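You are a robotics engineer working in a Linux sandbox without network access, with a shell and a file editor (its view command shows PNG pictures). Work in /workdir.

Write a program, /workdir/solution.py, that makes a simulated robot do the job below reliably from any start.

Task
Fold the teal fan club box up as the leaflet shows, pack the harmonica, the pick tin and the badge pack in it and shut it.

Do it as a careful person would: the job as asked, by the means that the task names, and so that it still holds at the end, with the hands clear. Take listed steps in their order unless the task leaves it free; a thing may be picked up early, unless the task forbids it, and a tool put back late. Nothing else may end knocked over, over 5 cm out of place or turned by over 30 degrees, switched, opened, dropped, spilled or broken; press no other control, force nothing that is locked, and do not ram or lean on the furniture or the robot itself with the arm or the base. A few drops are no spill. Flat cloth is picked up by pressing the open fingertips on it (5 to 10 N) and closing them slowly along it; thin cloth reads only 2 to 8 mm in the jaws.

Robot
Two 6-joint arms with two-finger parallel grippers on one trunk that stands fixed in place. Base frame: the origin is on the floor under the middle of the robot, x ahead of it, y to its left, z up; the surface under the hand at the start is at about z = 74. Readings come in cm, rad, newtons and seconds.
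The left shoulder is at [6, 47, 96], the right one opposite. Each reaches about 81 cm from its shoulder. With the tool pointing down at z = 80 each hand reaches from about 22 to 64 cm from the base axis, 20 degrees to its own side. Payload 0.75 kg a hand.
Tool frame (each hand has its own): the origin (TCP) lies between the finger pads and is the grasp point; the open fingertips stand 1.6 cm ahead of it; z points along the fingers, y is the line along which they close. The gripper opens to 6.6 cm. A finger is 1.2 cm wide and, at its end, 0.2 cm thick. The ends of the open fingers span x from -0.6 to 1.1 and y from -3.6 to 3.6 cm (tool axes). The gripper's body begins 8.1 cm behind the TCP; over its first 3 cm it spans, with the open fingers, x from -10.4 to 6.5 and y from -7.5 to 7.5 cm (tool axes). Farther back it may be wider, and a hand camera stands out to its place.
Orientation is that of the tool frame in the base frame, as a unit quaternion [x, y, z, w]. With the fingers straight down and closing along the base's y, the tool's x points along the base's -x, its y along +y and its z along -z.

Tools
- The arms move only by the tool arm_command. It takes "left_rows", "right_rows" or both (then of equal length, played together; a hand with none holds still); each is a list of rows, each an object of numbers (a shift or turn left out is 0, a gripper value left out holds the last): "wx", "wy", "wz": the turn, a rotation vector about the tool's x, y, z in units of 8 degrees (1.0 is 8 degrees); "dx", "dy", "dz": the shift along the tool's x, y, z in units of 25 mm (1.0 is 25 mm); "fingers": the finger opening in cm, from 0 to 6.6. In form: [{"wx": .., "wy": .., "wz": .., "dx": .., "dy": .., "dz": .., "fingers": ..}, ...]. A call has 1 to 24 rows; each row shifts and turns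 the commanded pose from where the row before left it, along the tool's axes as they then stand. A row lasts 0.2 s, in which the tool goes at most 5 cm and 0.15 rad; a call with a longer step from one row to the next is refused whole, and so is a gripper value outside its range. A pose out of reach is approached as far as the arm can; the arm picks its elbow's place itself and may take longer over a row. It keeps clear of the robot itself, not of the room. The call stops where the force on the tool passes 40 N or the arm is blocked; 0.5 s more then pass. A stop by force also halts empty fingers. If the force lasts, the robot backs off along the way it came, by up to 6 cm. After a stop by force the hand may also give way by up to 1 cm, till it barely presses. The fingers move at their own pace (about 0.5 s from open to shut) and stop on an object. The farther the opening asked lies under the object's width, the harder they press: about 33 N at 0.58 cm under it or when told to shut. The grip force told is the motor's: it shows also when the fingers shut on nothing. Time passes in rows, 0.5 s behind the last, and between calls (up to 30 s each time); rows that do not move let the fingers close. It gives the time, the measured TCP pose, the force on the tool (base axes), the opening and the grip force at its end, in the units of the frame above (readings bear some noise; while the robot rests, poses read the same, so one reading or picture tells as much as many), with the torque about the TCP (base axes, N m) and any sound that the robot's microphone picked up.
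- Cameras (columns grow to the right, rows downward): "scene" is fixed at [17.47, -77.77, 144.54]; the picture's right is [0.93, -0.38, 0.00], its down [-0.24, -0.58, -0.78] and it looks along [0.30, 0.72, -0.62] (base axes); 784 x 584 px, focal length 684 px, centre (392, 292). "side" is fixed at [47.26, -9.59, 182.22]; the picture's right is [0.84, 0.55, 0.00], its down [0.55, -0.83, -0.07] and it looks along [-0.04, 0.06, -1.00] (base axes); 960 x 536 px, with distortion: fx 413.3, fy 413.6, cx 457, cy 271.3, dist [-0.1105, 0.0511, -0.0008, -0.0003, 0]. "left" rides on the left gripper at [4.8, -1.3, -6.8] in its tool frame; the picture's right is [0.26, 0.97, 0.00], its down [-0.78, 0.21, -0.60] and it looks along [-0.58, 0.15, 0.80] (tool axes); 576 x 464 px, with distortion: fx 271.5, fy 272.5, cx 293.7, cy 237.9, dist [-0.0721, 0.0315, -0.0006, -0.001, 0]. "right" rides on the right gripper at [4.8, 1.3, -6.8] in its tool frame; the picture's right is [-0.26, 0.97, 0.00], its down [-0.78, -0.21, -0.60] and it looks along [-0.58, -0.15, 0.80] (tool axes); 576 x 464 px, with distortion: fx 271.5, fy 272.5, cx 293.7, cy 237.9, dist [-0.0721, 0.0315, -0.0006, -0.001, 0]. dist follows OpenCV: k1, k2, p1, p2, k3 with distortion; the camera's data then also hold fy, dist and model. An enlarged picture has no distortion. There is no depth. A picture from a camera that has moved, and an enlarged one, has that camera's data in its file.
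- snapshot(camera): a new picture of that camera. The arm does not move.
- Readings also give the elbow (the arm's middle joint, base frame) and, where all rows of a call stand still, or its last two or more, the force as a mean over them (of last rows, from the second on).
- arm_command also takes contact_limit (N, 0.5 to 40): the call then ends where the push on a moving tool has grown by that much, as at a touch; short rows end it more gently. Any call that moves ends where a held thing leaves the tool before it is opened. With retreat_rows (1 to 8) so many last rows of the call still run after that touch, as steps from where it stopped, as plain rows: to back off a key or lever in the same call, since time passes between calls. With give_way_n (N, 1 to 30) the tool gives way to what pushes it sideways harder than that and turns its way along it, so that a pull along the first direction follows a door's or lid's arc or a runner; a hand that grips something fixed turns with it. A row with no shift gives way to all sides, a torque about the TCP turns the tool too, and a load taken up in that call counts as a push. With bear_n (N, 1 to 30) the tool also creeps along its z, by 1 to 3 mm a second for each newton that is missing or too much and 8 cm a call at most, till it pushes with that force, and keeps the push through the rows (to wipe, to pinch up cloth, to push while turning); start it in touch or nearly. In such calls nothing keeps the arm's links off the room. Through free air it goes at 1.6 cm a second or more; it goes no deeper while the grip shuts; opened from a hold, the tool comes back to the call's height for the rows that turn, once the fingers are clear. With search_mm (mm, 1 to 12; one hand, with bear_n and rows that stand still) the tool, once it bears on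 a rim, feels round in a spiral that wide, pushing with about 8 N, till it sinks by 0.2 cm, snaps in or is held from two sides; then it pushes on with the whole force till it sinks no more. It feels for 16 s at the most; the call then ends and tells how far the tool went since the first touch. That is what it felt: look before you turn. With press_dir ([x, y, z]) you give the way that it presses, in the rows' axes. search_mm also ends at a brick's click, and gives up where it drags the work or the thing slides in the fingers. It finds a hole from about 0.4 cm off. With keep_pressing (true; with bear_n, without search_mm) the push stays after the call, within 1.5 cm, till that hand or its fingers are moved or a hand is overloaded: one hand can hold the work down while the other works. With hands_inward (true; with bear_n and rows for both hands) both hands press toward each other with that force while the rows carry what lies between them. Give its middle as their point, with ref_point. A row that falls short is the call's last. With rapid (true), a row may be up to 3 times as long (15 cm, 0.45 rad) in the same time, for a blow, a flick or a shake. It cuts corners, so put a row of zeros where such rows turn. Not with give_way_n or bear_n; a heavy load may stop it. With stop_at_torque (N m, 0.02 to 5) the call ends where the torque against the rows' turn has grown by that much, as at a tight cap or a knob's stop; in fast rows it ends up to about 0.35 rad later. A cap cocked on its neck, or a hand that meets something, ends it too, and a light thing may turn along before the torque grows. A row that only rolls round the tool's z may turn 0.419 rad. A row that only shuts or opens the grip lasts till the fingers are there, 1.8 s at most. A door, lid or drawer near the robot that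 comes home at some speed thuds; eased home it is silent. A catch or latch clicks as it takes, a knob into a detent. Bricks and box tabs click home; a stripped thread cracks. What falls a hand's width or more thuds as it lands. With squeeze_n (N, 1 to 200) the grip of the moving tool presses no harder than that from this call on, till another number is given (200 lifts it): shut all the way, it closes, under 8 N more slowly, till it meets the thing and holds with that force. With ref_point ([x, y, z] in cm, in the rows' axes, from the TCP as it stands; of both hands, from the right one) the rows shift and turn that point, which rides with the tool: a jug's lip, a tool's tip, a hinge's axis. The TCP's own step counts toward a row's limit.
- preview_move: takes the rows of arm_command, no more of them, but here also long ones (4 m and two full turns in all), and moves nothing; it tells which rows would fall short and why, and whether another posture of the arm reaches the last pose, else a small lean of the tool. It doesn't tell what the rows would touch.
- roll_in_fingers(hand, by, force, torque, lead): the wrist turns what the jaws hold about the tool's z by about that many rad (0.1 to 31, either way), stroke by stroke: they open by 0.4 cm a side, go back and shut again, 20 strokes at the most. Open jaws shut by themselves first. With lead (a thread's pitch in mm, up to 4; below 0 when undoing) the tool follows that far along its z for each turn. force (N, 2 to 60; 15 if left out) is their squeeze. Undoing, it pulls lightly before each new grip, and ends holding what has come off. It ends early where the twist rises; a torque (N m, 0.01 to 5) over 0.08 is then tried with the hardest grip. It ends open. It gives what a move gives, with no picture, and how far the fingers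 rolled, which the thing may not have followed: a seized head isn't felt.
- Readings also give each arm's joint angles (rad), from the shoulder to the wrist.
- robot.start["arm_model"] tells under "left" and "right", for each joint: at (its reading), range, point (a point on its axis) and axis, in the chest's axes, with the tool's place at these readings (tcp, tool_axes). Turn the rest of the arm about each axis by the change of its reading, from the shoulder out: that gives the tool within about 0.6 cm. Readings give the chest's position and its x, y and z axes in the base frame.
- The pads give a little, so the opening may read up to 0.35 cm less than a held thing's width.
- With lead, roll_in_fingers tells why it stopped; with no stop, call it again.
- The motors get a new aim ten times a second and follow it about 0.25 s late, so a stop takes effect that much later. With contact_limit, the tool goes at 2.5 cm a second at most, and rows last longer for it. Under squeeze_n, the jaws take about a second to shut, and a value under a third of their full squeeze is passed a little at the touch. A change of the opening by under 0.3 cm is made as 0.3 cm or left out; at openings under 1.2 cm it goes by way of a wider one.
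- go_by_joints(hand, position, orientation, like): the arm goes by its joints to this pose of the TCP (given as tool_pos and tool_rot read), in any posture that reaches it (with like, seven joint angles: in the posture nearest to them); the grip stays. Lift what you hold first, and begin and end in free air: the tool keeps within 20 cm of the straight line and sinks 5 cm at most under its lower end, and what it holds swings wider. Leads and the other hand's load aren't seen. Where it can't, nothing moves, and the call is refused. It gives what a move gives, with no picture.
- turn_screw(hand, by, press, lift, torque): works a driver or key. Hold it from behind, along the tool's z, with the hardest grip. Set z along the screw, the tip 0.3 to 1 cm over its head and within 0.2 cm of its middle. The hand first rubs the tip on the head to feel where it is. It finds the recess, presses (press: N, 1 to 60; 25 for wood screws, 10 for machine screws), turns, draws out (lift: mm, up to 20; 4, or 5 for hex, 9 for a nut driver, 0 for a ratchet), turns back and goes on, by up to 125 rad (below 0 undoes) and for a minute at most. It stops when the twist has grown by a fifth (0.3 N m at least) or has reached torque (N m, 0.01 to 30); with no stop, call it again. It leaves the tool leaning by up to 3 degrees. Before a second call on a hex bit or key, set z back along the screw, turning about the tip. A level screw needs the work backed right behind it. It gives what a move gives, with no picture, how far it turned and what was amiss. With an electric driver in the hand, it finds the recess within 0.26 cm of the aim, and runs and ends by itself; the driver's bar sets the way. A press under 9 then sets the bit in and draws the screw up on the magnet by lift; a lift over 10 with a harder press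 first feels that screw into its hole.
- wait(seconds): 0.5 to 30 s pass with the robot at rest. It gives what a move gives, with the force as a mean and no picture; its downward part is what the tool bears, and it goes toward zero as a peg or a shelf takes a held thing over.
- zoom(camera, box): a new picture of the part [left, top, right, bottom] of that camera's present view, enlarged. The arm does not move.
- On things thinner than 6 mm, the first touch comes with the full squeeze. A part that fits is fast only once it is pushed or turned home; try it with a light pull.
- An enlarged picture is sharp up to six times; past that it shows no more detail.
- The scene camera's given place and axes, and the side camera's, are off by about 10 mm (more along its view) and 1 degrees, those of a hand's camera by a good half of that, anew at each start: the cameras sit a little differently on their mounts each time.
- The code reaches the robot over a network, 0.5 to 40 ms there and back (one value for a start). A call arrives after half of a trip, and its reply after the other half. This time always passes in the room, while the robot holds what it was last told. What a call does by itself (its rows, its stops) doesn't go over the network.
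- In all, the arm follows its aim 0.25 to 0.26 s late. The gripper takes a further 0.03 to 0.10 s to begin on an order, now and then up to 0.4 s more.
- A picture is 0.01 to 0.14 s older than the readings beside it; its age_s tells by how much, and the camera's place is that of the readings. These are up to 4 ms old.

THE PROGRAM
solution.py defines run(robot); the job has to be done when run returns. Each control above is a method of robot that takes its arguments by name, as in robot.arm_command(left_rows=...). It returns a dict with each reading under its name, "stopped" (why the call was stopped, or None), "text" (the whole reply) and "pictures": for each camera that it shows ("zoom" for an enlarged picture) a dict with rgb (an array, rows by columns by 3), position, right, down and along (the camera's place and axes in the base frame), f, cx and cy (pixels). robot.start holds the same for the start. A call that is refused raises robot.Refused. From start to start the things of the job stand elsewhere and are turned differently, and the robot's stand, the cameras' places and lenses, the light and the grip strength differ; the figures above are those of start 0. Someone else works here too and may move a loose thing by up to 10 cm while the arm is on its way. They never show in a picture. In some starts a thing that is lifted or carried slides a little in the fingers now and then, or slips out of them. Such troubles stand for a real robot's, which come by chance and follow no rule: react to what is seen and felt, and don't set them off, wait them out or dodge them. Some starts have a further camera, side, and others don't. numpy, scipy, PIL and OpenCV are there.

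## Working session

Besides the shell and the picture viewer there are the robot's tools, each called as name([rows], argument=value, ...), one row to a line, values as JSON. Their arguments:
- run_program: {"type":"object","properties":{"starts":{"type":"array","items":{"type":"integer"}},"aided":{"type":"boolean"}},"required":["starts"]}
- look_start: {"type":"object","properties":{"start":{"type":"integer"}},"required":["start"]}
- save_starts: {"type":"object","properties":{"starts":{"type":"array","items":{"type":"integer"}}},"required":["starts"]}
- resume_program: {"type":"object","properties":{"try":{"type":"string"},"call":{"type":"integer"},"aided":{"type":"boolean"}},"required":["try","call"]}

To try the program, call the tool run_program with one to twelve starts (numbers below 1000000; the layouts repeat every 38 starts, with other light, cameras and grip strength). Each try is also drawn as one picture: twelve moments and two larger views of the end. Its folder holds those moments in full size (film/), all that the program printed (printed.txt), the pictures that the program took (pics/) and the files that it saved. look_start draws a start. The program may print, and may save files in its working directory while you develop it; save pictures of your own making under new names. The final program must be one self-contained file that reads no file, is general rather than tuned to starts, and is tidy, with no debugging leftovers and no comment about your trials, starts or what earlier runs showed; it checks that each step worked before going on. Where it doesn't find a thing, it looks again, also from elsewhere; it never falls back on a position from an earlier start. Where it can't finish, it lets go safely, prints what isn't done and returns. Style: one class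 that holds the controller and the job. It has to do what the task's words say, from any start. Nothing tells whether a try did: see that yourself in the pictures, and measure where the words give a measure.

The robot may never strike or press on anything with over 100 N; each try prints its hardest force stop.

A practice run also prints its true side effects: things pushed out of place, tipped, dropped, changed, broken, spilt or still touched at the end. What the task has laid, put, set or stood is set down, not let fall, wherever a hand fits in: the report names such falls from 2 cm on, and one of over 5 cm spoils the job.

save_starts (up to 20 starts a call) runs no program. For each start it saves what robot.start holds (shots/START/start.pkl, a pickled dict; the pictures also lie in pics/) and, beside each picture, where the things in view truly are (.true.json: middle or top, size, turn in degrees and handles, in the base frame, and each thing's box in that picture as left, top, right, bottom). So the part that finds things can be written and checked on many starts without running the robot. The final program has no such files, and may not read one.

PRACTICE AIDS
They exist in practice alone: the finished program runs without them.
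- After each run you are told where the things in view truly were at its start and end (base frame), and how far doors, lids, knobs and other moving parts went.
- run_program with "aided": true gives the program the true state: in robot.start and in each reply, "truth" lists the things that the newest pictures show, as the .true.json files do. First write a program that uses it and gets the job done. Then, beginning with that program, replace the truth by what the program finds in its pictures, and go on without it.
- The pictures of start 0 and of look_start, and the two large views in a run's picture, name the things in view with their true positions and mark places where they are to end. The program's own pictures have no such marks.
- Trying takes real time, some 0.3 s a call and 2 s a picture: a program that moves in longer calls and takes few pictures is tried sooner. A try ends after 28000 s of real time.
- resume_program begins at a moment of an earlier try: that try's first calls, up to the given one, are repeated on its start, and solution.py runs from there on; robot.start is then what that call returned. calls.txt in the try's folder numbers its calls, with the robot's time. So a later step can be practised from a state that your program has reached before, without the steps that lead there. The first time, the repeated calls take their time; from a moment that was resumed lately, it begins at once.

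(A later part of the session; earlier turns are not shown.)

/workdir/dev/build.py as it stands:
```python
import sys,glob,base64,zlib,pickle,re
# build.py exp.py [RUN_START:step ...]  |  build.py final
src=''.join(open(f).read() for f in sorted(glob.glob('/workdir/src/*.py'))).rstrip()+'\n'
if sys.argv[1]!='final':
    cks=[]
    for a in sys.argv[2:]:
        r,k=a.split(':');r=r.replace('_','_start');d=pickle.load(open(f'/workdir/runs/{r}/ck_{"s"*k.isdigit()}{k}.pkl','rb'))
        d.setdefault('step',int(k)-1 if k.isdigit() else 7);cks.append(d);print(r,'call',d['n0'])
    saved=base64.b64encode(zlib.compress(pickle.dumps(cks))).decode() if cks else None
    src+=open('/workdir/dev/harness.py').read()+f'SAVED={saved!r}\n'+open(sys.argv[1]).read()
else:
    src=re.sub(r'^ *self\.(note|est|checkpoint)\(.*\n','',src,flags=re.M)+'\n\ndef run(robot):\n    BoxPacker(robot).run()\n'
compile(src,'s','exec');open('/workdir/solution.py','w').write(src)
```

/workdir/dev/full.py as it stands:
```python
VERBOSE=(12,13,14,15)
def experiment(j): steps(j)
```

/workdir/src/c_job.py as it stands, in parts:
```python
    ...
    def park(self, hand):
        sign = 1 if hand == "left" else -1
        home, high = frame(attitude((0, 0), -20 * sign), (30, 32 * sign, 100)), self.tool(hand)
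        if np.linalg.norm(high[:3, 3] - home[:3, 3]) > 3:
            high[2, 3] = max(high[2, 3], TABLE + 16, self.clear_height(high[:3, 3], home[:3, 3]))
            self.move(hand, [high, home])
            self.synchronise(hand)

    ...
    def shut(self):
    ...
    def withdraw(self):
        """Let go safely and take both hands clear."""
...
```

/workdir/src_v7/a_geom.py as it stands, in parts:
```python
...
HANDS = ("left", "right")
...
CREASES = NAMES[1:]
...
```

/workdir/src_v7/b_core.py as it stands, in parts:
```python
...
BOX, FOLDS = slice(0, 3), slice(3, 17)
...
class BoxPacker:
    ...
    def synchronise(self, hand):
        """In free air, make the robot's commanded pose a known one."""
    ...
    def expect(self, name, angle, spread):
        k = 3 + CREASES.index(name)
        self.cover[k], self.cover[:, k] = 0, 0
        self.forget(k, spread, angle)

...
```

```bash
cd /workdir && sed -n 60,100p dev/mock.py; sed -i "s/^G\['Dev'\].holds_gift=.*/&\nG['Dev'].is_shut=lambda s,f=G['Dev'].is_shut:(f(s),True)[1]/" dev/mock.py; python3 dev/build.py dev/full.py; python3 dev/mock.py 3 2>&1 | grep -v '^$' | tail -8 | cut -c1-600
```

```text
                    s.c[h]=s.c[h]@twist(x);q=s.J.solve(h,s.c[h],s.q[h]);s.w[h]=r.get('fingers',s.w[h])
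                    if q is None:print('MOCK unreachable',s.n+1,h)
                    else:s.q[h]=q
            T={h:s.J.forward(h,s.q[h]-s.J.softness(h,s.q[h]).mean(0)+JOB[0].joint_errors(h))[0] for h in HANDS};P={h:carry(T[h],hull(s.w[h])) for h in HANDS};A=np.vstack(list(P.values()));B=np.vstack([p[:len(BODY)] for p in P.values()])
            worst=np.minimum(worst,[cKDTree(P['left']).query(P['right'],distance_upper_bound=6)[0].min(),np.hypot(np.maximum(A[:,0]-18.5,0),np.maximum(A[:,2]-83,0)).min(),B[:,2].min()-74,C.query(B,distance_upper_bound=6)[0].min(),np.r_[A[A[:,1]>7,2],99].min()-76.9])
        st=getattr(JOB[0],'step',0);W[st]=np.minimum(W.get(st,9),worst)
        if len(sys.argv)>2 and st==int(sys.argv[2]) and (worst<[2.3,1.2,1.2,1.2,1.2]).any():print('MOCK call',s.n+1,'after',getattr(s,'tag',''),worst)
        s.t+=.5+.2*n;return s.reply()
    def go_by_joints(s,hand,position,orientation,like=None):
        s.c[hand]=frame(Rotation.from_quat(orientation).as_matrix(),position);s.q[hand]=s.J.solve(hand,s.c[hand],s.q[hand]);return s.reply()
    def snapshot(s,camera):
        s.n+=1;p=s.start['pictures'][camera];return dict(text='',stopped=None,pictures={camera:dict(p,rgb=p['rgb']*0)})
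    def wait(s,seconds):return s.reply()
m=Mock(pickle.load(open(f'/workdir/shots/{sys.argv[1]}/start.pkl','rb')));buf=io.StringIO()
G['MOCK']=True;G['STIFFNESS']=G['STIFFNESS']*1e6
with contextlib.redirect_stdout(buf):run(m)
o=buf.getvalue();i=o.find('Traceback')
print('\n'.join(l for l in o.split('\n') if l.startswith('MOCK') or ': ' in l and not l.startswith(' ')));print(o[i:].strip()[-900:] if i>=0 else 'ok',m.n,round(m.t))
print('hands/stand/table/card/items',{k:v.round(1).tolist() for k,v in W.items() if (v<[2.3,1.0,1.2,1.0,-9 if k>11 else 1]).any()})
FINAL {'front': 60, 'top': 60, 'inner': 60, 'back': 60, 'lid': 60, 'flap': 60, 'near': 60, 'near front ear': 60, 'near back ear': 60, 'near wing': 60, 'far': 60, 'far front ear': 60, 'far back ear': 60, 'far wing': 60}
ok 797 1025
hands/stand/table/card/items {1: [9.0, 0.6, 2.7, 0.7, 9.0], 4: [9.0, 5.8, 2.0, 0.1, 9.0], 5: [4.2, 1.3, 2.0, 0.1, 9.0], 7: [2.1, 1.3, 5.8, 0.1, 0.9], 10: [9.0, 1.0, 2.5, 1.8, 9.0]}
```

```bash
cd /workdir && cat > dev/e25.py <<'E'
def experiment(j):
    j.state[BOX]=35,-10,0
    for h in HANDS: j.synchronise(h); j.park(h)
    for k,st in enumerate(((33,10,59),(52,54,38),(82,60,31),(80,48,59),(65,40,50),(89,70,35),(90,88,90))):
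        for n in CREASES: j.expect(n,90,1)
        for n,a in zip(('back','lid','flap'),st): j.expect(n,a,1)
        j.step=20+k
        try: j.shut()
        except Hitch as h: print('MOCK',st,h)
        j.withdraw()
E
python3 dev/build.py dev/e25.py; for k in 21 22; do python3 dev/mock.py 3 $k 2>&1 | grep -v '^$' | tail -12 | cut -c1-600; done
```

```text
MOCK call 58 after ridge [99.   10.22  7.59  0.03  4.69]
MOCK call 59 after lid 40 [99.   10.27  5.35  0.18  2.45]
MOCK call 60 after lid 40 [99.   10.27  5.35  0.09  2.45]
MOCK call 61 after lid 67 [ 4.15 10.25  5.62  0.09  2.72]
MOCK call 62 after tucked [ 3.97 10.42  9.2   0.04  6.3 ]
MOCK call 63 after lid 80 [ 4.96 10.44  9.33  0.12  6.43]
MOCK call 64 after lid 80 [99.   10.44  9.41  0.16  6.44]
MOCK call 65 after lid 81 [99.    9.91  9.41  0.07  6.44]
MOCK call 67 after press 0 [99.    9.9   9.41  0.15  6.44]
MOCK call 68 after press 0 [99.   10.44  9.41  0.06  6.44]
ok 208 286
hands/stand/table/card/items {21: [4.0, 9.0, 5.3, 0.0, 2.4], 22: [4.0, 9.0, 5.3, 0.1, 2.4], 23: [4.0, 9.0, 5.3, 0.1, 2.4], 24: [4.0, 9.0, 5.3, 0.0, 2.4]}
MOCK call 96 after lid 67 [ 4.15 10.25  5.62  0.9   2.72]
MOCK call 97 after lid 67 [ 4.15 10.42  9.2   0.9   6.3 ]
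MOCK call 98 after tucked [ 3.97 10.42  9.2   0.9   6.3 ]
MOCK call 100 after lid 80 [99.   10.44  9.41  1.15  6.44]
MOCK call 101 after lid 81 [99.    9.91  9.41  0.17  6.44]
MOCK call 103 after press 0 [99.    9.9   9.41  0.06  6.44]
ok 208 286
hands/stand/table/card/items {21: [4.0, 9.0, 5.3, 0.0, 2.4], 22: [4.0, 9.0, 5.3, 0.1, 2.4], 23: [4.0, 9.0, 5.3, 0.1, 2.4], 24: [4.0, 9.0, 5.3, 0.0, 2.4]}
```

```bash
cd /workdir && for k in 21 22 23 24; do python3 dev/mock.py 3 $k 2>&1 | grep MOCK | head -4 | cut -c1-200; echo; done
```

```text
MOCK call 57 after ridge [99.   10.22  7.59  0.13  4.69]
MOCK call 58 after ridge [99.   10.22  7.59  0.03  4.69]
MOCK call 59 after lid 40 [99.   10.27  5.35  0.18  2.45]
MOCK call 60 after lid 40 [99.   10.27  5.35  0.09  2.45]

MOCK call 96 after lid 67 [ 4.15 10.25  5.62  0.9   2.72]
MOCK call 97 after lid 67 [ 4.15 10.42  9.2   0.9   6.3 ]
MOCK call 98 after tucked [ 3.97 10.42  9.2   0.9   6.3 ]
MOCK call 100 after lid 80 [99.   10.44  9.41  1.15  6.44]

MOCK call 131 after lid 40 [99.   10.27  5.35  0.12  2.45]
MOCK call 132 after lid 67 [ 4.15 10.25  5.62  0.12  2.72]
MOCK call 133 after tucked [ 3.97 10.42  9.2   0.1   6.3 ]
MOCK call 134 after lid 80 [ 4.96 10.44  9.33  0.16  6.43]

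MOCK call 163 after ridge [99.   10.22  7.59  0.18  4.69]
MOCK call 164 after ridge [99.   10.22  7.59  0.34  4.69]
MOCK call 165 after lid 40 [99.   10.27  5.35  0.34  2.45]
MOCK call 166 after lid 40 [99.   10.27  5.35  0.01  2.45]
```

```bash
cd /workdir && python3 dev/build.py dev/inject.py
```

```text
(no output)
```

run_program(starts=[76,77,78,79,80,81,83,84,87,88,90,91], aided=true)

```text
start 76: the program ran to its end; ended at 1849 s after 1078 calls; force stops 8, the hardest at 48 N; side effects: none; picture: runs/071_start76/film.png
truly, at the start (base frame, cm): teal fan club box middle [45.3, -9.6, 74.2], turned -168.0 degrees; harmonica middle [32.6, 18.8, 75.8], turned -66.0 degrees; teal fan club box inside top [45.4, -9.8, 74.3], turned -168.0 degrees; pick tin middle [39.9, 22.1, 75.8], turned -66.0 degrees; badge pack middle [48.6, 26.0, 75.9], turned -66.0 degrees; picking board middle [41.3, 22.8, 74.4], turned -66.0 degrees; teal fan club box inner wall middle [41.9, 6.8, 74.2], turned to 0.0 degrees (shut 90.0, open 0.0); teal fan club box right side middle [34.9, -11.8, 74.2], turned to -0.0 degrees (shut 90.0, open 0.0); teal fan club box right front ear middle [32.6, -0.8, 74.2], turned to -0.0 degrees (shut 90.0, open 0.0); teal fan club box wall top middle [42.5, 4.1, 74.2], turned to -0.0 degrees (shut 90.0, open 0.0); teal fan club box right back ear middle [37.2, -22.7, 74.2], turned to -0.0 degrees (shut 90.0, open 0.0); teal fan club box front wall middle [43.1, 1.3, 74.2], turned to -0.0 degrees (shut 90.0, open 0.0); teal fan club box left front ear middle [53.5, 3.6, 74.2], turned to -0.0 degrees (shut 90.0, open 0.0); teal fan club box back wall middle [47.6, -20.6, 74.2], turned to -0.1 degrees (shut 90.0, open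 0.0); teal fan club box left side middle [55.8, -7.4, 74.2], turned to -0.0 degrees (shut 90.0, open 0.0); teal fan club box right lid wing middle [40.5, -33.3, 74.1], turned to 0.0 degrees (shut 90.0, open 0.0)
truly, at the end (base frame, cm): teal fan club box middle [36.2, -5.4, 74.1], turned -163.0 degrees; harmonica middle [37.3, -10.5, 75.2], turned -164.0 degrees; teal fan club box inside top [36.3, -5.6, 74.3], turned -163.0 degrees; pick tin middle [32.8, -4.6, 75.2], turned -73.0 degrees; badge pack middle [39.0, -2.7, 75.3], turned -74.0 degrees; teal fan club box lid flap middle [41.0, -21.4, 94.0], turned to 55.7 degrees (shut 90.0, open 0.0); teal fan club box right lid wing middle [32.7, -20.7, 85.5], turned to 88.1 degrees (shut 90.0, open 0.0); teal fan club box lid middle [40.6, -20.2, 84.6], turned to 39.7 degrees (shut 90.0, open 0.0); teal fan club box left lid wing middle [47.6, -16.3, 85.5], turned to 87.3 degrees (shut 90.0, open 0.0); teal fan club box right back ear middle [33.5, -15.2, 76.7], turned to 83.7 degrees (shut 90.0, open 0.0); picking board middle [41.3, 22.7, 74.4], turned -66.0 degrees; teal fan club box back wall middle [39.3, -15.8, 75.5], turned to 32.3 degrees (shut 90.0, open 0.0); teal fan club box right side middle [28.4, -7.8, 76.7], turned to 89.0 degrees (shut 90.0, open 0.0); teal fan club box left back ear middle [43.9, -12.1, 76.7], turned to 85.1 degrees (shut 90.0, open 0.0); teal fan club box wall top middle [33.9, 2.6, 79.2], turned to 86.9 degrees (shut 90.0, open 0.0); teal fan club box front wall middle [33.8, 2.9, 76.7], turned to 89.4 degrees (shut 90.0, open 0.0)
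truly, parts that move: teal fan club box inner wall turns from 90 (shut) to 0 (open) degrees: 0 at the start, -0.1 to 126.9 on the way, 92.3 at the end; teal fan club box right side turns from 90 (shut) to 0 (open) degrees: -0 at the start, -0 to 144.4 on the way, 89 at the end; teal fan club box right front ear turns from 90 (shut) to 0 (open) degrees: -0 at the start, -22.8 to 133.9 on the way, 89.6 at the end; teal fan club box wall top turns from 90 (shut) to 0 (open) degrees: -0 at the start, -6.3 to 95.1 on the way, 86.9 at the end; teal fan club box right back ear turns from 90 (shut) to 0 (open) degrees: -0 at the start, -22.8 to 136.4 on the way, 83.7 at the end; teal fan club box front wall turns from 90 (shut) to 0 (open) degrees: -0 at the start, -4.2 to 94.2 on the way, 89.4 at the end; teal fan club box left front ear turns from 90 (shut) to 0 (open) degrees: -0 at the start, -17.7 to 141.6 on the way, 89.6 at the end; teal fan club box back wall turns from 90 (shut) to 0 (open) degrees: -0.1 at the start, -1 to 90.5 on the way, 32.3 at the end

start 77: the program ran to its end; ended at 1582 s after 965 calls; force stops 4, the hardest at 47 N; side effects: none; picture: runs/071_start77/film.png
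truly, at the start (base frame, cm): teal fan club box middle [48.3, -11.3, 74.1], turned -178.0 degrees; harmonica middle [40.1, 33.4, 75.8], turned -152.0 degrees; teal fan club box inside top [48.3, -11.5, 74.3], turned -178.0 degrees; pick tin middle [43.8, 26.3, 75.8], turned -152.0 degrees; badge pack middle [48.2, 17.9, 75.9], turned -152.0 degrees; teal fan club box right side middle [37.6, -11.7, 74.1], turned to -0.0 degrees (shut 90.0, open 0.0); teal fan club box right front ear middle [37.2, -0.4, 74.1], turned to -0.0 degrees (shut 90.0, open 0.0); picking board middle [44.5, 25.0, 74.4], turned -152.0 degrees; teal fan club box right back ear middle [38.0, -22.8, 74.1], turned to 0.0 degrees (shut 90.0, open 0.0); teal fan club box inner wall middle [47.7, 5.5, 74.1], turned to 0.0 degrees (shut 90.0, open 0.0); teal fan club box front wall middle [47.9, -0.1, 74.1], turned to -0.0 degrees (shut 90.0, open 0.0); teal fan club box wall top middle [47.8, 2.7, 74.1], turned to -0.0 degrees (shut 90.0, open 0.0); teal fan club box back wall middle [48.7, -22.5, 74.1], turned to -0.0 degrees (shut 90.0, open 0.0); teal fan club box right lid wing middle [39.4, -33.8, 74.1], turned to 0.0 degrees (shut 90.0, open 0.0); teal fan club box left side middle [58.9, -10.9, 74.1], turned to -0.0 degrees (shut 90.0, open 0.0); teal fan club box left front ear middle [58.5, 0.3, 74.1], turned to -0.0 degrees (shut 90.0, open 0.0)
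truly, at the end (base frame, cm): teal fan club box middle [35.0, -10.3, 74.1], turned 177.0 degrees; harmonica middle [34.6, -15.4, 75.2], turned 0.0 degrees; teal fan club box inside top [34.9, -10.4, 74.3], turned 177.0 degrees; pick tin middle [32.1, -8.7, 75.2], turned 88.0 degrees; badge pack middle [38.5, -9.0, 75.3], turned 87.0 degrees; teal fan club box right back ear middle [29.2, -18.4, 76.7], turned to 89.4 degrees (shut 90.0, open 0.0); teal fan club box back wall middle [34.5, -19.0, 76.7], turned to 87.9 degrees (shut 90.0, open 0.0); teal fan club box left back ear middle [39.9, -18.9, 76.7], turned to 89.4 degrees (shut 90.0, open 0.0); teal fan club box lid middle [34.9, -11.0, 79.1], turned to 92.5 degrees (shut 90.0, open 0.0); picking board middle [44.5, 24.9, 74.4], turned -152.0 degrees; teal fan club box right lid wing middle [27.2, -10.3, 77.2], turned to 89.5 degrees (shut 90.0, open 0.0); teal fan club box right side middle [26.8, -9.9, 76.7], turned to 89.3 degrees (shut 90.0, open 0.0); teal fan club box left lid wing middle [42.6, -11.0, 77.2], turned to 90.4 degrees (shut 90.0, open 0.0); teal fan club box left side middle [43.1, -10.7, 76.7], turned to 89.3 degrees (shut 90.0, open 0.0); teal fan club box wall top middle [35.4, -1.9, 79.1], turned to 90.7 degrees (shut 90.0, open 0.0); teal fan club box lid flap middle [35.3, -2.7, 77.0], turned to 87.3 degrees (shut 90.0, open 0.0)
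truly, parts that move: teal fan club box right side turns from 90 (shut) to 0 (open) degrees: -0 at the start, -0 to 143.3 on the way, 89.3 at the end; teal fan club box right front ear turns from 90 (shut) to 0 (open) degrees: -0 at the start, -19.7 to 136.8 on the way, 89.6 at the end; teal fan club box right back ear turns from 90 (shut) to 0 (open) degrees: 0 at the start, -19.7 to 139.3 on the way, 89.4 at the end; teal fan club box inner wall turns from 90 (shut) to 0 (open) degrees: 0 at the start, -0.1 to 123.1 on the way, 88.4 at the end; teal fan club box front wall turns from 90 (shut) to 0 (open) degrees: -0 at the start, -1.9 to 95.2 on the way, 89.4 at the end; teal fan club box wall top turns from 90 (shut) to 0 (open) degrees: -0 at the start, -2.4 to 95.1 on the way, 90.7 at the end; teal fan club box back wall turns from 90 (shut) to 0 (open) degrees: -0 at the start, -1.2 to 90.5 on the way, 87.9 at the end; teal fan club box right lid wing turns from 90 (shut) to 0 (open) degrees: 0 at the start, 0 to 151 on the way, 89.5 at the end

start 78: the program ran to its end; ended at 1514 s after 891 calls; force stops 3, the hardest at 46 N; side effects: w harp was dropped, not set down; harmonica was let fall 8 cm into its place; picture: runs/071_start78/film.png
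truly, at the start (base frame, cm): teal fan club box middle [39.8, -9.8, 74.1], turned 174.0 degrees; harmonica middle [49.1, 19.6, 75.8], turned 95.0 degrees; teal fan club box inside top [39.8, -9.9, 74.3], turned 174.0 degrees; pick tin middle [41.1, 18.8, 75.8], turned 95.0 degrees; badge pack middle [31.6, 18.0, 75.9], turned 95.0 degrees; teal fan club box right side middle [29.2, -8.7, 74.1], turned to -0.0 degrees (shut 90.0, open 0.0); teal fan club box right back ear middle [28.1, -19.8, 74.1], turned to 0.0 degrees (shut 90.0, open 0.0); teal fan club box back wall middle [38.7, -20.9, 74.1], turned to -0.0 degrees (shut 90.0, open 0.0); teal fan club box right front ear middle [30.3, 2.5, 74.1], turned to -0.0 degrees (shut 90.0, open 0.0); teal fan club box front wall middle [40.9, 1.3, 74.1], turned to -0.0 degrees (shut 90.0, open 0.0); teal fan club box wall top middle [41.2, 4.2, 74.1], turned to -0.0 degrees (shut 90.0, open 0.0); teal fan club box left side middle [50.4, -10.8, 74.1], turned to -0.0 degrees (shut 90.0, open 0.0); picking board middle [39.6, 18.7, 74.4], turned 95.0 degrees; teal fan club box inner wall middle [41.5, 7.0, 74.1], turned to 0.0 degrees (shut 90.0, open 0.0); teal fan club box left back ear middle [49.3, -21.9, 74.1], turned to 0.0 degrees (shut 90.0, open 0.0); teal fan club box left front ear middle [51.5, 0.4, 74.1], turned to -0.0 degrees (shut 90.0, open 0.0)
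truly, at the end (base frame, cm): teal fan club box middle [34.4, -10.5, 74.1], turned 178.0 degrees; harmonica middle [33.6, -14.9, 75.2], turned 179.0 degrees; teal fan club box inside top [34.4, -10.7, 74.3], turned 178.0 degrees; pick tin middle [31.5, -8.5, 75.2], turned 89.0 degrees; badge pack middle [37.8, -8.7, 75.3], turned -91.0 degrees; teal fan club box lid flap middle [34.1, -18.2, 94.9], turned to 59.5 degrees (shut 90.0, open 0.0); teal fan club box lid middle [34.0, -21.2, 86.1], turned to 47.5 degrees (shut 90.0, open 0.0); teal fan club box right lid wing middle [26.5, -19.0, 86.1], turned to 93.3 degrees (shut 90.0, open 0.0); teal fan club box left lid wing middle [41.7, -19.5, 86.1], turned to 91.3 degrees (shut 90.0, open 0.0); teal fan club box right back ear middle [28.7, -18.8, 76.7], turned to 86.2 degrees (shut 90.0, open 0.0); teal fan club box back wall middle [34.0, -20.8, 76.1], turned to 50.6 degrees (shut 90.0, open 0.0); teal fan club box left back ear middle [39.5, -19.2, 76.7], turned to 86.2 degrees (shut 90.0, open 0.0); picking board middle [39.6, 18.7, 74.4], turned 95.0 degrees; teal fan club box right side middle [26.2, -10.2, 76.7], turned to 88.8 degrees (shut 90.0, open 0.0); teal fan club box left side middle [42.6, -10.8, 76.7], turned to 88.8 degrees (shut 90.0, open 0.0); teal fan club box wall top middle [34.7, -2.2, 79.2], turned to 80.4 degrees (shut 90.0, open 0.0)
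truly, parts that move: teal fan club box right side turns from 90 (shut) to 0 (open) degrees: -0 at the start, -0 to 144.4 on the way, 88.8 at the end; teal fan club box right back ear turns from 90 (shut) to 0 (open) degrees: 0 at the start, -22.9 to 133.5 on the way, 86.2 at the end; teal fan club box back wall turns from 90 (shut) to 0 (open) degrees: -0 at the start, -1.3 to 90.5 on the way, 50.6 at the end; teal fan club box right front ear turns from 90 (shut) to 0 (open) degrees: -0 at the start, -22.9 to 138.5 on the way, 89.6 at the end; teal fan club box front wall turns from 90 (shut) to 0 (open) degrees: -0 at the start, -3.5 to 93.9 on the way, 89.5 at the end; teal fan club box wall top turns from 90 (shut) to 0 (open) degrees: -0 at the start, -4 to 95.1 on the way, 80.4 at the end; teal fan club box left side turns from 90 (shut) to 0 (open) degrees: -0 at the start, -0 to 142.9 on the way, 88.8 at the end; teal fan club box inner wall turns from 90 (shut) to 0 (open) degrees: 0 at the start, 0 to 121.6 on the way, 98.6 at the end

start 79: the program ran to its end; ended at 1799 s after 1018 calls; force stops 5, the hardest at 48 N; side effects: none; picture: runs/071_start79/film.png
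truly, at the start (base frame, cm): teal fan club box middle [46.5, -24.8, 74.1], turned -156.0 degrees; harmonica middle [38.6, 9.6, 75.8], turned -75.0 degrees; teal fan club box inside top [46.5, -25.0, 74.3], turned -156.0 degrees; pick tin middle [46.3, 11.6, 75.8], turned -75.0 degrees; badge pack middle [55.5, 14.0, 75.9], turned -75.0 degrees; teal fan club box front wall middle [41.9, -14.6, 74.1], turned to -0.0 degrees (shut 90.0, open 0.0); teal fan club box right front ear middle [32.2, -18.8, 74.1], turned to -0.0 degrees (shut 90.0, open 0.0); teal fan club box wall top middle [40.8, -12.0, 74.1], turned to -0.0 degrees (shut 90.0, open 0.0); teal fan club box inner wall middle [39.6, -9.4, 74.1], turned to 0.0 degrees (shut 90.0, open 0.0); teal fan club box right side middle [36.7, -29.1, 74.1], turned to -0.0 degrees (shut 90.0, open 0.0); picking board middle [47.8, 12.0, 74.4], turned -75.0 degrees; teal fan club box left front ear middle [51.6, -10.2, 74.1], turned to -0.0 degrees (shut 90.0, open 0.0); teal fan club box left side middle [56.2, -20.5, 74.1], turned to -0.0 degrees (shut 90.0, open 0.0); teal fan club box back wall middle [51.0, -35.0, 74.1], turned to -0.0 degrees (shut 90.0, open 0.0); teal fan club box right back ear middle [41.2, -39.3, 74.1], turned to 0.0 degrees (shut 90.0, open 0.0); teal fan club box left back ear middle [60.7, -30.7, 74.1], turned to 0.0 degrees (shut 90.0, open 0.0)
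truly, at the end (base frame, cm): teal fan club box middle [36.5, -9.8, 74.1], turned 179.0 degrees; harmonica middle [35.8, -15.2, 75.2], turned 0.0 degrees; teal fan club box inside top [36.5, -9.9, 74.3], turned 179.0 degrees; pick tin middle [33.3, -7.9, 75.2], turned -88.0 degrees; badge pack middle [40.0, -8.1, 75.3], turned -90.0 degrees; teal fan club box lid flap middle [36.2, -25.0, 94.7], turned to 51.7 degrees (shut 90.0, open 0.0); teal fan club box right lid wing middle [28.6, -22.3, 85.9], turned to 90.1 degrees (shut 90.0, open 0.0); teal fan club box lid middle [36.2, -24.3, 85.2], turned to 38.4 degrees (shut 90.0, open 0.0); teal fan club box left lid wing middle [44.0, -22.6, 85.9], turned to 88.8 degrees (shut 90.0, open 0.0); teal fan club box right back ear middle [31.0, -18.2, 76.7], turned to 85.2 degrees (shut 90.0, open 0.0); teal fan club box back wall middle [36.3, -20.4, 75.7], turned to 38.0 degrees (shut 90.0, open 0.0); teal fan club box left back ear middle [41.7, -18.4, 76.7], turned to 85.3 degrees (shut 90.0, open 0.0); teal fan club box right side middle [28.3, -9.6, 76.7], turned to 89.4 degrees (shut 90.0, open 0.0); teal fan club box left side middle [44.7, -9.9, 76.7], turned to 89.4 degrees (shut 90.0, open 0.0); picking board middle [47.9, 11.9, 74.4], turned -75.0 degrees; teal fan club box wall top middle [36.7, -1.4, 79.1], turned to 90.6 degrees (shut 90.0, open 0.0)
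truly, parts that move: teal fan club box front wall turns from 90 (shut) to 0 (open) degrees: -0 at the start, -3.1 to 95 on the way, 89.4 at the end; teal fan club box right front ear turns from 90 (shut) to 0 (open) degrees: -0 at the start, -19.2 to 136.2 on the way, 89.6 at the end; teal fan club box wall top turns from 90 (shut) to 0 (open) degrees: -0 at the start, -3.2 to 95.1 on the way, 90.6 at the end; teal fan club box inner wall turns from 90 (shut) to 0 (open) degrees: 0 at the start, -0.1 to 122.7 on the way, 88.6 at the end; teal fan club box right side turns from 90 (shut) to 0 (open) degrees: -0 at the start, -0 to 143 on the way, 89.4 at the end; teal fan club box left front ear turns from 90 (shut) to 0 (open) degrees: -0 at the start, -14.3 to 141.2 on the way, 89.6 at the end; teal fan club box left side turns from 90 (shut) to 0 (open) degrees: -0 at the start, -0 to 141.5 on the way, 89.4 at the end; teal fan club box back wall turns from 90 (shut) to 0 (open) degrees: -0 at the start, -1.3 to 90.5 on the way, 38 at the end

start 80: the program ran to its end; ended at 1582 s after 929 calls; force stops 2, the hardest at 40 N; side effects: none; picture: runs/071_start80/film.png
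truly, at the start (base frame, cm): teal fan club box middle [49.1, -17.7, 74.1], turned -178.0 degrees; harmonica middle [44.0, 15.0, 75.8], turned -41.0 degrees; teal fan club box inside top [49.1, -17.8, 74.3], turned -178.0 degrees; pick tin middle [49.3, 21.0, 75.8], turned -41.0 degrees; badge pack middle [55.6, 28.1, 75.9], turned -41.0 degrees; teal fan club box right front ear middle [38.0, -6.8, 74.1], turned to -0.0 degrees (shut 90.0, open 0.0); teal fan club box right side middle [38.5, -18.1, 74.1], turned to -0.0 degrees (shut 90.0, open 0.0); teal fan club box front wall middle [48.7, -6.5, 74.1], turned to -0.0 degrees (shut 90.0, open 0.0); picking board middle [50.3, 22.1, 74.4], turned -41.0 degrees; teal fan club box wall top middle [48.6, -3.7, 74.1], turned to -0.0 degrees (shut 90.0, open 0.0); teal fan club box right back ear middle [38.9, -29.2, 74.1], turned to 0.0 degrees (shut 90.0, open 0.0); teal fan club box inner wall middle [48.5, -0.9, 74.1], turned to 0.0 degrees (shut 90.0, open 0.0); teal fan club box back wall middle [49.6, -28.8, 74.1], turned to -0.0 degrees (shut 90.0, open 0.0); teal fan club box left front ear middle [59.3, -6.0, 74.1], turned to -0.0 degrees (shut 90.0, open 0.0); teal fan club box left side middle [59.8, -17.2, 74.1], turned to -0.0 degrees (shut 90.0, open 0.0); teal fan club box right lid wing middle [40.4, -40.2, 74.1], turned to 0.0 degrees (shut 90.0, open 0.0)
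truly, at the end (base frame, cm): teal fan club box middle [35.1, -9.9, 74.1], turned 179.0 degrees; harmonica middle [34.5, -14.8, 75.2], turned 179.0 degrees; teal fan club box inside top [35.1, -10.0, 74.3], turned 179.0 degrees; pick tin middle [32.1, -8.1, 75.2], turned -87.0 degrees; badge pack middle [38.6, -8.2, 75.3], turned -91.0 degrees; teal fan club box right back ear middle [29.6, -18.1, 76.7], turned to 89.6 degrees (shut 90.0, open 0.0); teal fan club box back wall middle [35.0, -18.5, 76.7], turned to 90.0 degrees (shut 90.0, open 0.0); teal fan club box left back ear middle [40.4, -18.3, 76.7], turned to 89.6 degrees (shut 90.0, open 0.0); teal fan club box lid middle [35.1, -10.3, 79.0], turned to 90.9 degrees (shut 90.0, open 0.0); teal fan club box right lid wing middle [27.4, -9.9, 77.1], turned to 88.8 degrees (shut 90.0, open 0.0); teal fan club box right side middle [27.0, -9.7, 76.7], turned to 89.3 degrees (shut 90.0, open 0.0); picking board middle [50.3, 22.1, 74.4], turned -41.0 degrees; teal fan club box left lid wing middle [42.8, -10.2, 77.1], turned to 91.3 degrees (shut 90.0, open 0.0); teal fan club box left side middle [43.3, -10.0, 76.7], turned to 89.3 degrees (shut 90.0, open 0.0); teal fan club box wall top middle [35.2, -1.5, 79.2], turned to 89.1 degrees (shut 90.0, open 0.0); teal fan club box lid flap middle [35.2, -2.2, 76.9], turned to 89.3 degrees (shut 90.0, open 0.0)
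truly, parts that move: teal fan club box right front ear turns from 90 (shut) to 0 (open) degrees: -0 at the start, -16 to 136 on the way, 89.6 at the end; teal fan club box right side turns from 90 (shut) to 0 (open) degrees: -0 at the start, -0 to 141.9 on the way, 89.3 at the end; teal fan club box front wall turns from 90 (shut) to 0 (open) degrees: -0 at the start, -1.1 to 94.6 on the way, 89.4 at the end; teal fan club box wall top turns from 90 (shut) to 0 (open) degrees: -0 at the start, -3 to 95.3 on the way, 89.1 at the end; teal fan club box right back ear turns from 90 (shut) to 0 (open) degrees: 0 at the start, -15.9 to 141.5 on the way, 89.6 at the end; teal fan club box inner wall turns from 90 (shut) to 0 (open) degrees: 0 at the start, -0.4 to 123.8 on the way, 90 at the end; teal fan club box back wall turns from 90 (shut) to 0 (open) degrees: -0 at the start, -2.5 to 90.5 on the way, 90 at the end; teal fan club box left front ear turns from 90 (shut) to 0 (open) degrees: -0 at the start, -24.2 to 140.3 on the way, 89.6 at the end

start 81: the program ran to its end; ended at 1572 s after 923 calls; force stops 1, the hardest at 40 N; side effects: w picks was dropped, not set down; pick tin was let fall 8 cm into its place; picture: runs/071_start81/film.png
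truly, at the start (base frame, cm): teal fan club box middle [33.6, -16.9, 74.1], turned 161.0 degrees; harmonica middle [46.6, 25.9, 75.8], turned 132.0 degrees; teal fan club box inside top [33.5, -17.1, 74.3], turned 161.0 degrees; pick tin middle [40.7, 20.5, 75.8], turned 132.0 degrees; badge pack middle [33.6, 14.1, 75.9], turned 132.0 degrees; teal fan club box left side middle [43.6, -20.4, 74.1], turned to -0.0 degrees (shut 90.0, open 0.0); teal fan club box front wall middle [37.2, -6.4, 74.1], turned to -0.0 degrees (shut 90.0, open 0.0); teal fan club box left front ear middle [47.3, -9.8, 74.1], turned to -0.0 degrees (shut 90.0, open 0.0); teal fan club box wall top middle [38.2, -3.7, 74.1], turned to -0.0 degrees (shut 90.0, open 0.0); teal fan club box inner wall middle [39.1, -1.1, 74.1], turned to 0.0 degrees (shut 90.0, open 0.0); teal fan club box right side middle [23.5, -13.4, 74.1], turned to -0.0 degrees (shut 90.0, open 0.0); teal fan club box back wall middle [29.9, -27.5, 74.1], turned to -0.0 degrees (shut 90.0, open 0.0); teal fan club box right front ear middle [27.2, -2.8, 74.1], turned to -0.0 degrees (shut 90.0, open 0.0); teal fan club box left back ear middle [40.0, -30.9, 74.1], turned to 0.0 degrees (shut 90.0, open 0.0); fan club box leaflet middle [66.0, -9.5, 87.3], turned -89.0 degrees; picking board middle [39.6, 19.5, 74.4], turned 132.0 degrees
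truly, at the end (base frame, cm): teal fan club box middle [35.7, -10.3, 74.1], turned 178.0 degrees; harmonica middle [34.8, -15.0, 75.2], turned 177.0 degrees; teal fan club box inside top [35.7, -10.5, 74.3], turned 178.0 degrees; pick tin middle [32.6, -6.4, 75.2], turned 91.0 degrees; badge pack middle [39.2, -8.6, 75.3], turned -93.0 degrees; teal fan club box right back ear middle [30.0, -18.5, 76.7], turned to 89.4 degrees (shut 90.0, open 0.0); teal fan club box back wall middle [35.4, -19.1, 76.7], turned to 87.4 degrees (shut 90.0, open 0.0); teal fan club box left back ear middle [40.7, -18.9, 76.7], turned to 89.4 degrees (shut 90.0, open 0.0); teal fan club box lid middle [35.7, -11.1, 79.3], turned to 91.4 degrees (shut 90.0, open 0.0); picking board middle [39.6, 19.5, 74.4], turned 132.0 degrees; teal fan club box right lid wing middle [28.0, -10.4, 77.4], turned to 91.3 degrees (shut 90.0, open 0.0); teal fan club box right side middle [27.5, -10.0, 76.7], turned to 89.1 degrees (shut 90.0, open 0.0); teal fan club box left lid wing middle [43.3, -11.0, 77.4], turned to 91.6 degrees (shut 90.0, open 0.0); teal fan club box left side middle [43.9, -10.7, 76.7], turned to 89.1 degrees (shut 90.0, open 0.0); teal fan club box wall top middle [36.0, -2.0, 79.2], turned to 87.1 degrees (shut 90.0, open 0.0); teal fan club box lid flap middle [36.0, -2.8, 77.5], turned to 88.1 degrees (shut 90.0, open 0.0)
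truly, parts that move: teal fan club box left side turns from 90 (shut) to 0 (open) degrees: -0 at the start, -0 to 140.6 on the way, 89.1 at the end; teal fan club box front wall turns from 90 (shut) to 0 (open) degrees: -0 at the start, -1.8 to 92.5 on the way, 89.4 at the end; teal fan club box left front ear turns from 90 (shut) to 0 (open) degrees: -0 at the start, -12.5 to 139.2 on the way, 89.6 at the end; teal fan club box wall top turns from 90 (shut) to 0 (open) degrees: -0 at the start, -3.9 to 95.2 on the way, 87.1 at the end; teal fan club box inner wall turns from 90 (shut) to 0 (open) degrees: 0 at the start, -0.2 to 128.1 on the way, 92.1 at the end; teal fan club box right side turns from 90 (shut) to 0 (open) degrees: -0 at the start, -0 to 144.2 on the way, 89.1 at the end; teal fan club box back wall turns from 90 (shut) to 0 (open) degrees: -0 at the start, -0.6 to 90.5 on the way, 87.4 at the end; teal fan club box right front ear turns from 90 (shut) to 0 (open) degrees: -0 at the start, -22.3 to 139.9 on the way, 89.6 at the end

start 83: the program ran to its end; ended at 1818 s after 1063 calls; force stops 8, the hardest at 46 N; side effects: none; picture: runs/071_start83/film.png
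truly, at the start (base frame, cm): teal fan club box middle [42.6, -13.0, 74.2], turned 134.0 degrees; harmonica middle [36.6, 14.3, 75.8], turned -95.0 degrees; teal fan club box inside top [42.4, -13.1, 74.3], turned 134.0 degrees; pick tin middle [44.5, 13.5, 75.8], turned -95.0 degrees; badge pack middle [54.0, 12.7, 75.9], turned -95.0 degrees; teal fan club box right back ear middle [27.2, -12.9, 74.2], turned to -0.0 degrees (shut 90.0, open 0.0); teal fan club box back wall middle [34.5, -20.7, 74.2], turned to -0.0 degrees (shut 90.0, open 0.0); picking board middle [46.0, 13.4, 74.4], turned -95.0 degrees; teal fan club box right side middle [35.2, -5.3, 74.2], turned to -0.0 degrees (shut 90.0, open 0.0); teal fan club box right lid wing middle [19.9, -21.3, 74.1], turned to 0.0 degrees (shut 90.0, open 0.0); teal fan club box lid middle [26.8, -28.0, 74.1], turned to 0.0 degrees (shut 90.0, open 0.0); teal fan club box right front ear middle [43.3, 2.5, 74.2], turned to -0.0 degrees (shut 90.0, open 0.0); teal fan club box left back ear middle [41.9, -28.3, 74.2], turned to -0.0 degrees (shut 90.0, open 0.0); teal fan club box left lid wing middle [33.2, -35.2, 74.1], turned to 0.0 degrees (shut 90.0, open 0.0); teal fan club box left side middle [49.9, -20.7, 74.2], turned to -0.0 degrees (shut 90.0, open 0.0); teal fan club box lid flap middle [19.4, -35.1, 74.1], turned to -0.0 degrees (shut 90.0, open 0.0)
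truly, at the end (base frame, cm): teal fan club box middle [40.0, -5.6, 74.1], turned -172.0 degrees; harmonica middle [40.3, -10.7, 75.2], turned 7.0 degrees; teal fan club box inside top [40.0, -5.8, 74.3], turned -172.0 degrees; pick tin middle [36.6, -4.0, 75.2], turned -82.0 degrees; badge pack middle [43.2, -3.2, 75.3], turned -81.0 degrees; teal fan club box right lid wing middle [33.4, -14.3, 85.8], turned to 88.8 degrees (shut 90.0, open 0.0); teal fan club box lid flap middle [40.8, -11.2, 94.8], turned to 47.0 degrees (shut 90.0, open 0.0); teal fan club box lid middle [41.4, -15.1, 86.0], turned to 53.0 degrees (shut 90.0, open 0.0); teal fan club box right back ear middle [35.9, -14.8, 76.7], turned to 86.8 degrees (shut 90.0, open 0.0); teal fan club box left lid wing middle [48.7, -12.1, 85.8], turned to 88.9 degrees (shut 90.0, open 0.0); teal fan club box back wall middle [41.4, -15.7, 76.1], turned to 52.2 degrees (shut 90.0, open 0.0); teal fan club box left back ear middle [46.5, -13.3, 76.7], turned to 86.7 degrees (shut 90.0, open 0.0); teal fan club box right side middle [31.9, -6.8, 76.7], turned to 89.4 degrees (shut 90.0, open 0.0); picking board middle [46.0, 13.4, 74.4], turned -95.0 degrees; teal fan club box wall top middle [38.9, 2.6, 79.2], turned to 88.6 degrees (shut 90.0, open 0.0); teal fan club box front wall middle [38.8, 3.0, 76.7], turned to 89.4 degrees (shut 90.0, open 0.0)
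truly, parts that move: teal fan club box right back ear turns from 90 (shut) to 0 (open) degrees: -0 at the start, -13.1 to 138 on the way, 86.8 at the end; teal fan club box back wall turns from 90 (shut) to 0 (open) degrees: -0 at the start, -1.4 to 90.5 on the way, 52.2 at the end; teal fan club box right side turns from 90 (shut) to 0 (open) degrees: -0 at the start, -0 to 140.9 on the way, 89.4 at the end; teal fan club box right lid wing turns from 90 (shut) to 0 (open) degrees: 0 at the start, 0 to 155.2 on the way, 88.8 at the end; teal fan club box lid turns from 90 (shut) to 0 (open) degrees: 0 at the start, -0.7 to 86.6 on the way, 53 at the end; teal fan club box right front ear turns from 90 (shut) to 0 (open) degrees: -0 at the start, -13.2 to 137.5 on the way, 89.6 at the end; teal fan club box left back ear turns from 90 (shut) to 0 (open) degrees: -0 at the start, -8.1 to 142.7 on the way, 86.7 at the end; teal fan club box left lid wing turns from 90 (shut) to 0 (open) degrees: 0 at the start, 0 to 155.8 on the way, 88.9 at the end

start 84: the program ran to its end; ended at 1574 s after 947 calls; force stops 5, the hardest at 48 N; side effects: none; picture: runs/071_start84/film.png
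truly, at the start (base frame, cm): teal fan club box middle [39.6, -1.5, 74.1], turned -148.0 degrees; harmonica middle [41.7, 33.3, 75.8], turned -108.0 degrees; teal fan club box inside top [39.7, -1.7, 74.3], turned -148.0 degrees; pick tin middle [49.3, 30.9, 75.8], turned -108.0 degrees; badge pack middle [58.4, 28.1, 75.9], turned -108.0 degrees; picking board middle [50.8, 30.5, 74.4], turned -108.0 degrees; teal fan club box left front ear middle [42.6, 13.7, 74.1], turned to -0.0 degrees (shut 90.0, open 0.0); teal fan club box inner wall middle [30.6, 12.7, 74.1], turned to 0.0 degrees (shut 90.0, open 0.0); teal fan club box right front ear middle [24.6, 2.3, 74.1], turned to -0.0 degrees (shut 90.0, open 0.0); teal fan club box right side middle [30.5, -7.2, 74.1], turned to -0.0 degrees (shut 90.0, open 0.0); teal fan club box wall top middle [32.1, 10.3, 74.1], turned to -0.0 degrees (shut 90.0, open 0.0); teal fan club box front wall middle [33.6, 7.9, 74.1], turned to -0.0 degrees (shut 90.0, open 0.0); teal fan club box right back ear middle [36.5, -16.6, 74.1], turned to 0.0 degrees (shut 90.0, open 0.0); teal fan club box back wall middle [45.5, -11.0, 74.1], turned to -0.0 degrees (shut 90.0, open 0.0); teal fan club box left side middle [48.6, 4.2, 74.1], turned to -0.0 degrees (shut 90.0, open 0.0); teal fan club box left back ear middle [54.5, -5.3, 74.1], turned to 0.0 degrees (shut 90.0, open 0.0)
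truly, at the end (base frame, cm): teal fan club box middle [35.2, -9.7, 74.1], turned 180.0 degrees; harmonica middle [34.9, -15.2, 75.2], turned 179.0 degrees; teal fan club box inside top [35.2, -9.8, 74.3], turned 180.0 degrees; pick tin middle [31.6, -8.4, 75.2], turned -82.0 degrees; badge pack middle [38.4, -7.9, 75.3], turned -89.0 degrees; teal fan club box right back ear middle [29.8, -18.0, 76.7], turned to 89.5 degrees (shut 90.0, open 0.0); teal fan club box back wall middle [35.2, -18.4, 76.7], turned to 89.2 degrees (shut 90.0, open 0.0); teal fan club box left back ear middle [40.5, -18.1, 76.7], turned to 89.5 degrees (shut 90.0, open 0.0); teal fan club box lid middle [35.2, -10.2, 79.1], turned to 91.0 degrees (shut 90.0, open 0.0); teal fan club box right lid wing middle [27.6, -9.8, 77.2], turned to 93.5 degrees (shut 90.0, open 0.0); teal fan club box right side middle [27.0, -9.6, 76.7], turned to 89.2 degrees (shut 90.0, open 0.0); picking board middle [50.8, 30.5, 74.4], turned -108.0 degrees; teal fan club box left lid wing middle [42.9, -10.0, 77.2], turned to 92.3 degrees (shut 90.0, open 0.0); teal fan club box left side middle [43.4, -9.7, 76.7], turned to 89.2 degrees (shut 90.0, open 0.0); teal fan club box wall top middle [35.3, -1.3, 79.2], turned to 81.0 degrees (shut 90.0, open 0.0); teal fan club box lid flap middle [35.3, -2.1, 77.0], turned to 89.1 degrees (shut 90.0, open 0.0)
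truly, parts that move: teal fan club box left front ear turns from 90 (shut) to 0 (open) degrees: -0 at the start, -25 to 139.3 on the way, 89.9 at the end; teal fan club box inner wall turns from 90 (shut) to 0 (open) degrees: 0 at the start, -0.1 to 121.2 on the way, 98.1 at the end; teal fan club box right front ear turns from 90 (shut) to 0 (open) degrees: -0 at the start, -11.4 to 137 on the way, 89.6 at the end; teal fan club box right side turns from 90 (shut) to 0 (open) degrees: -0 at the start, -0 to 140.1 on the way, 89.2 at the end; teal fan club box wall top turns from 90 (shut) to 0 (open) degrees: -0 at the start, -3.5 to 95.1 on the way, 81 at the end; teal fan club box front wall turns from 90 (shut) to 0 (open) degrees: -0 at the start, -3.2 to 97.5 on the way, 89.5 at the end; teal fan club box right back ear turns from 90 (shut) to 0 (open) degrees: 0 at the start, -11.4 to 136 on the way, 89.5 at the end; teal fan club box back wall turns from 90 (shut) to 0 (open) degrees: -0 at the start, -2.2 to 90.5 on the way, 89.2 at the end

start 87: the program ran to its end; ended at 914 s after 538 calls; force stops 3, the hardest at 46 N; side effects: w box is still touched; w box left side is still touched; w box inner is still touched; picture: runs/071_start87/film.png
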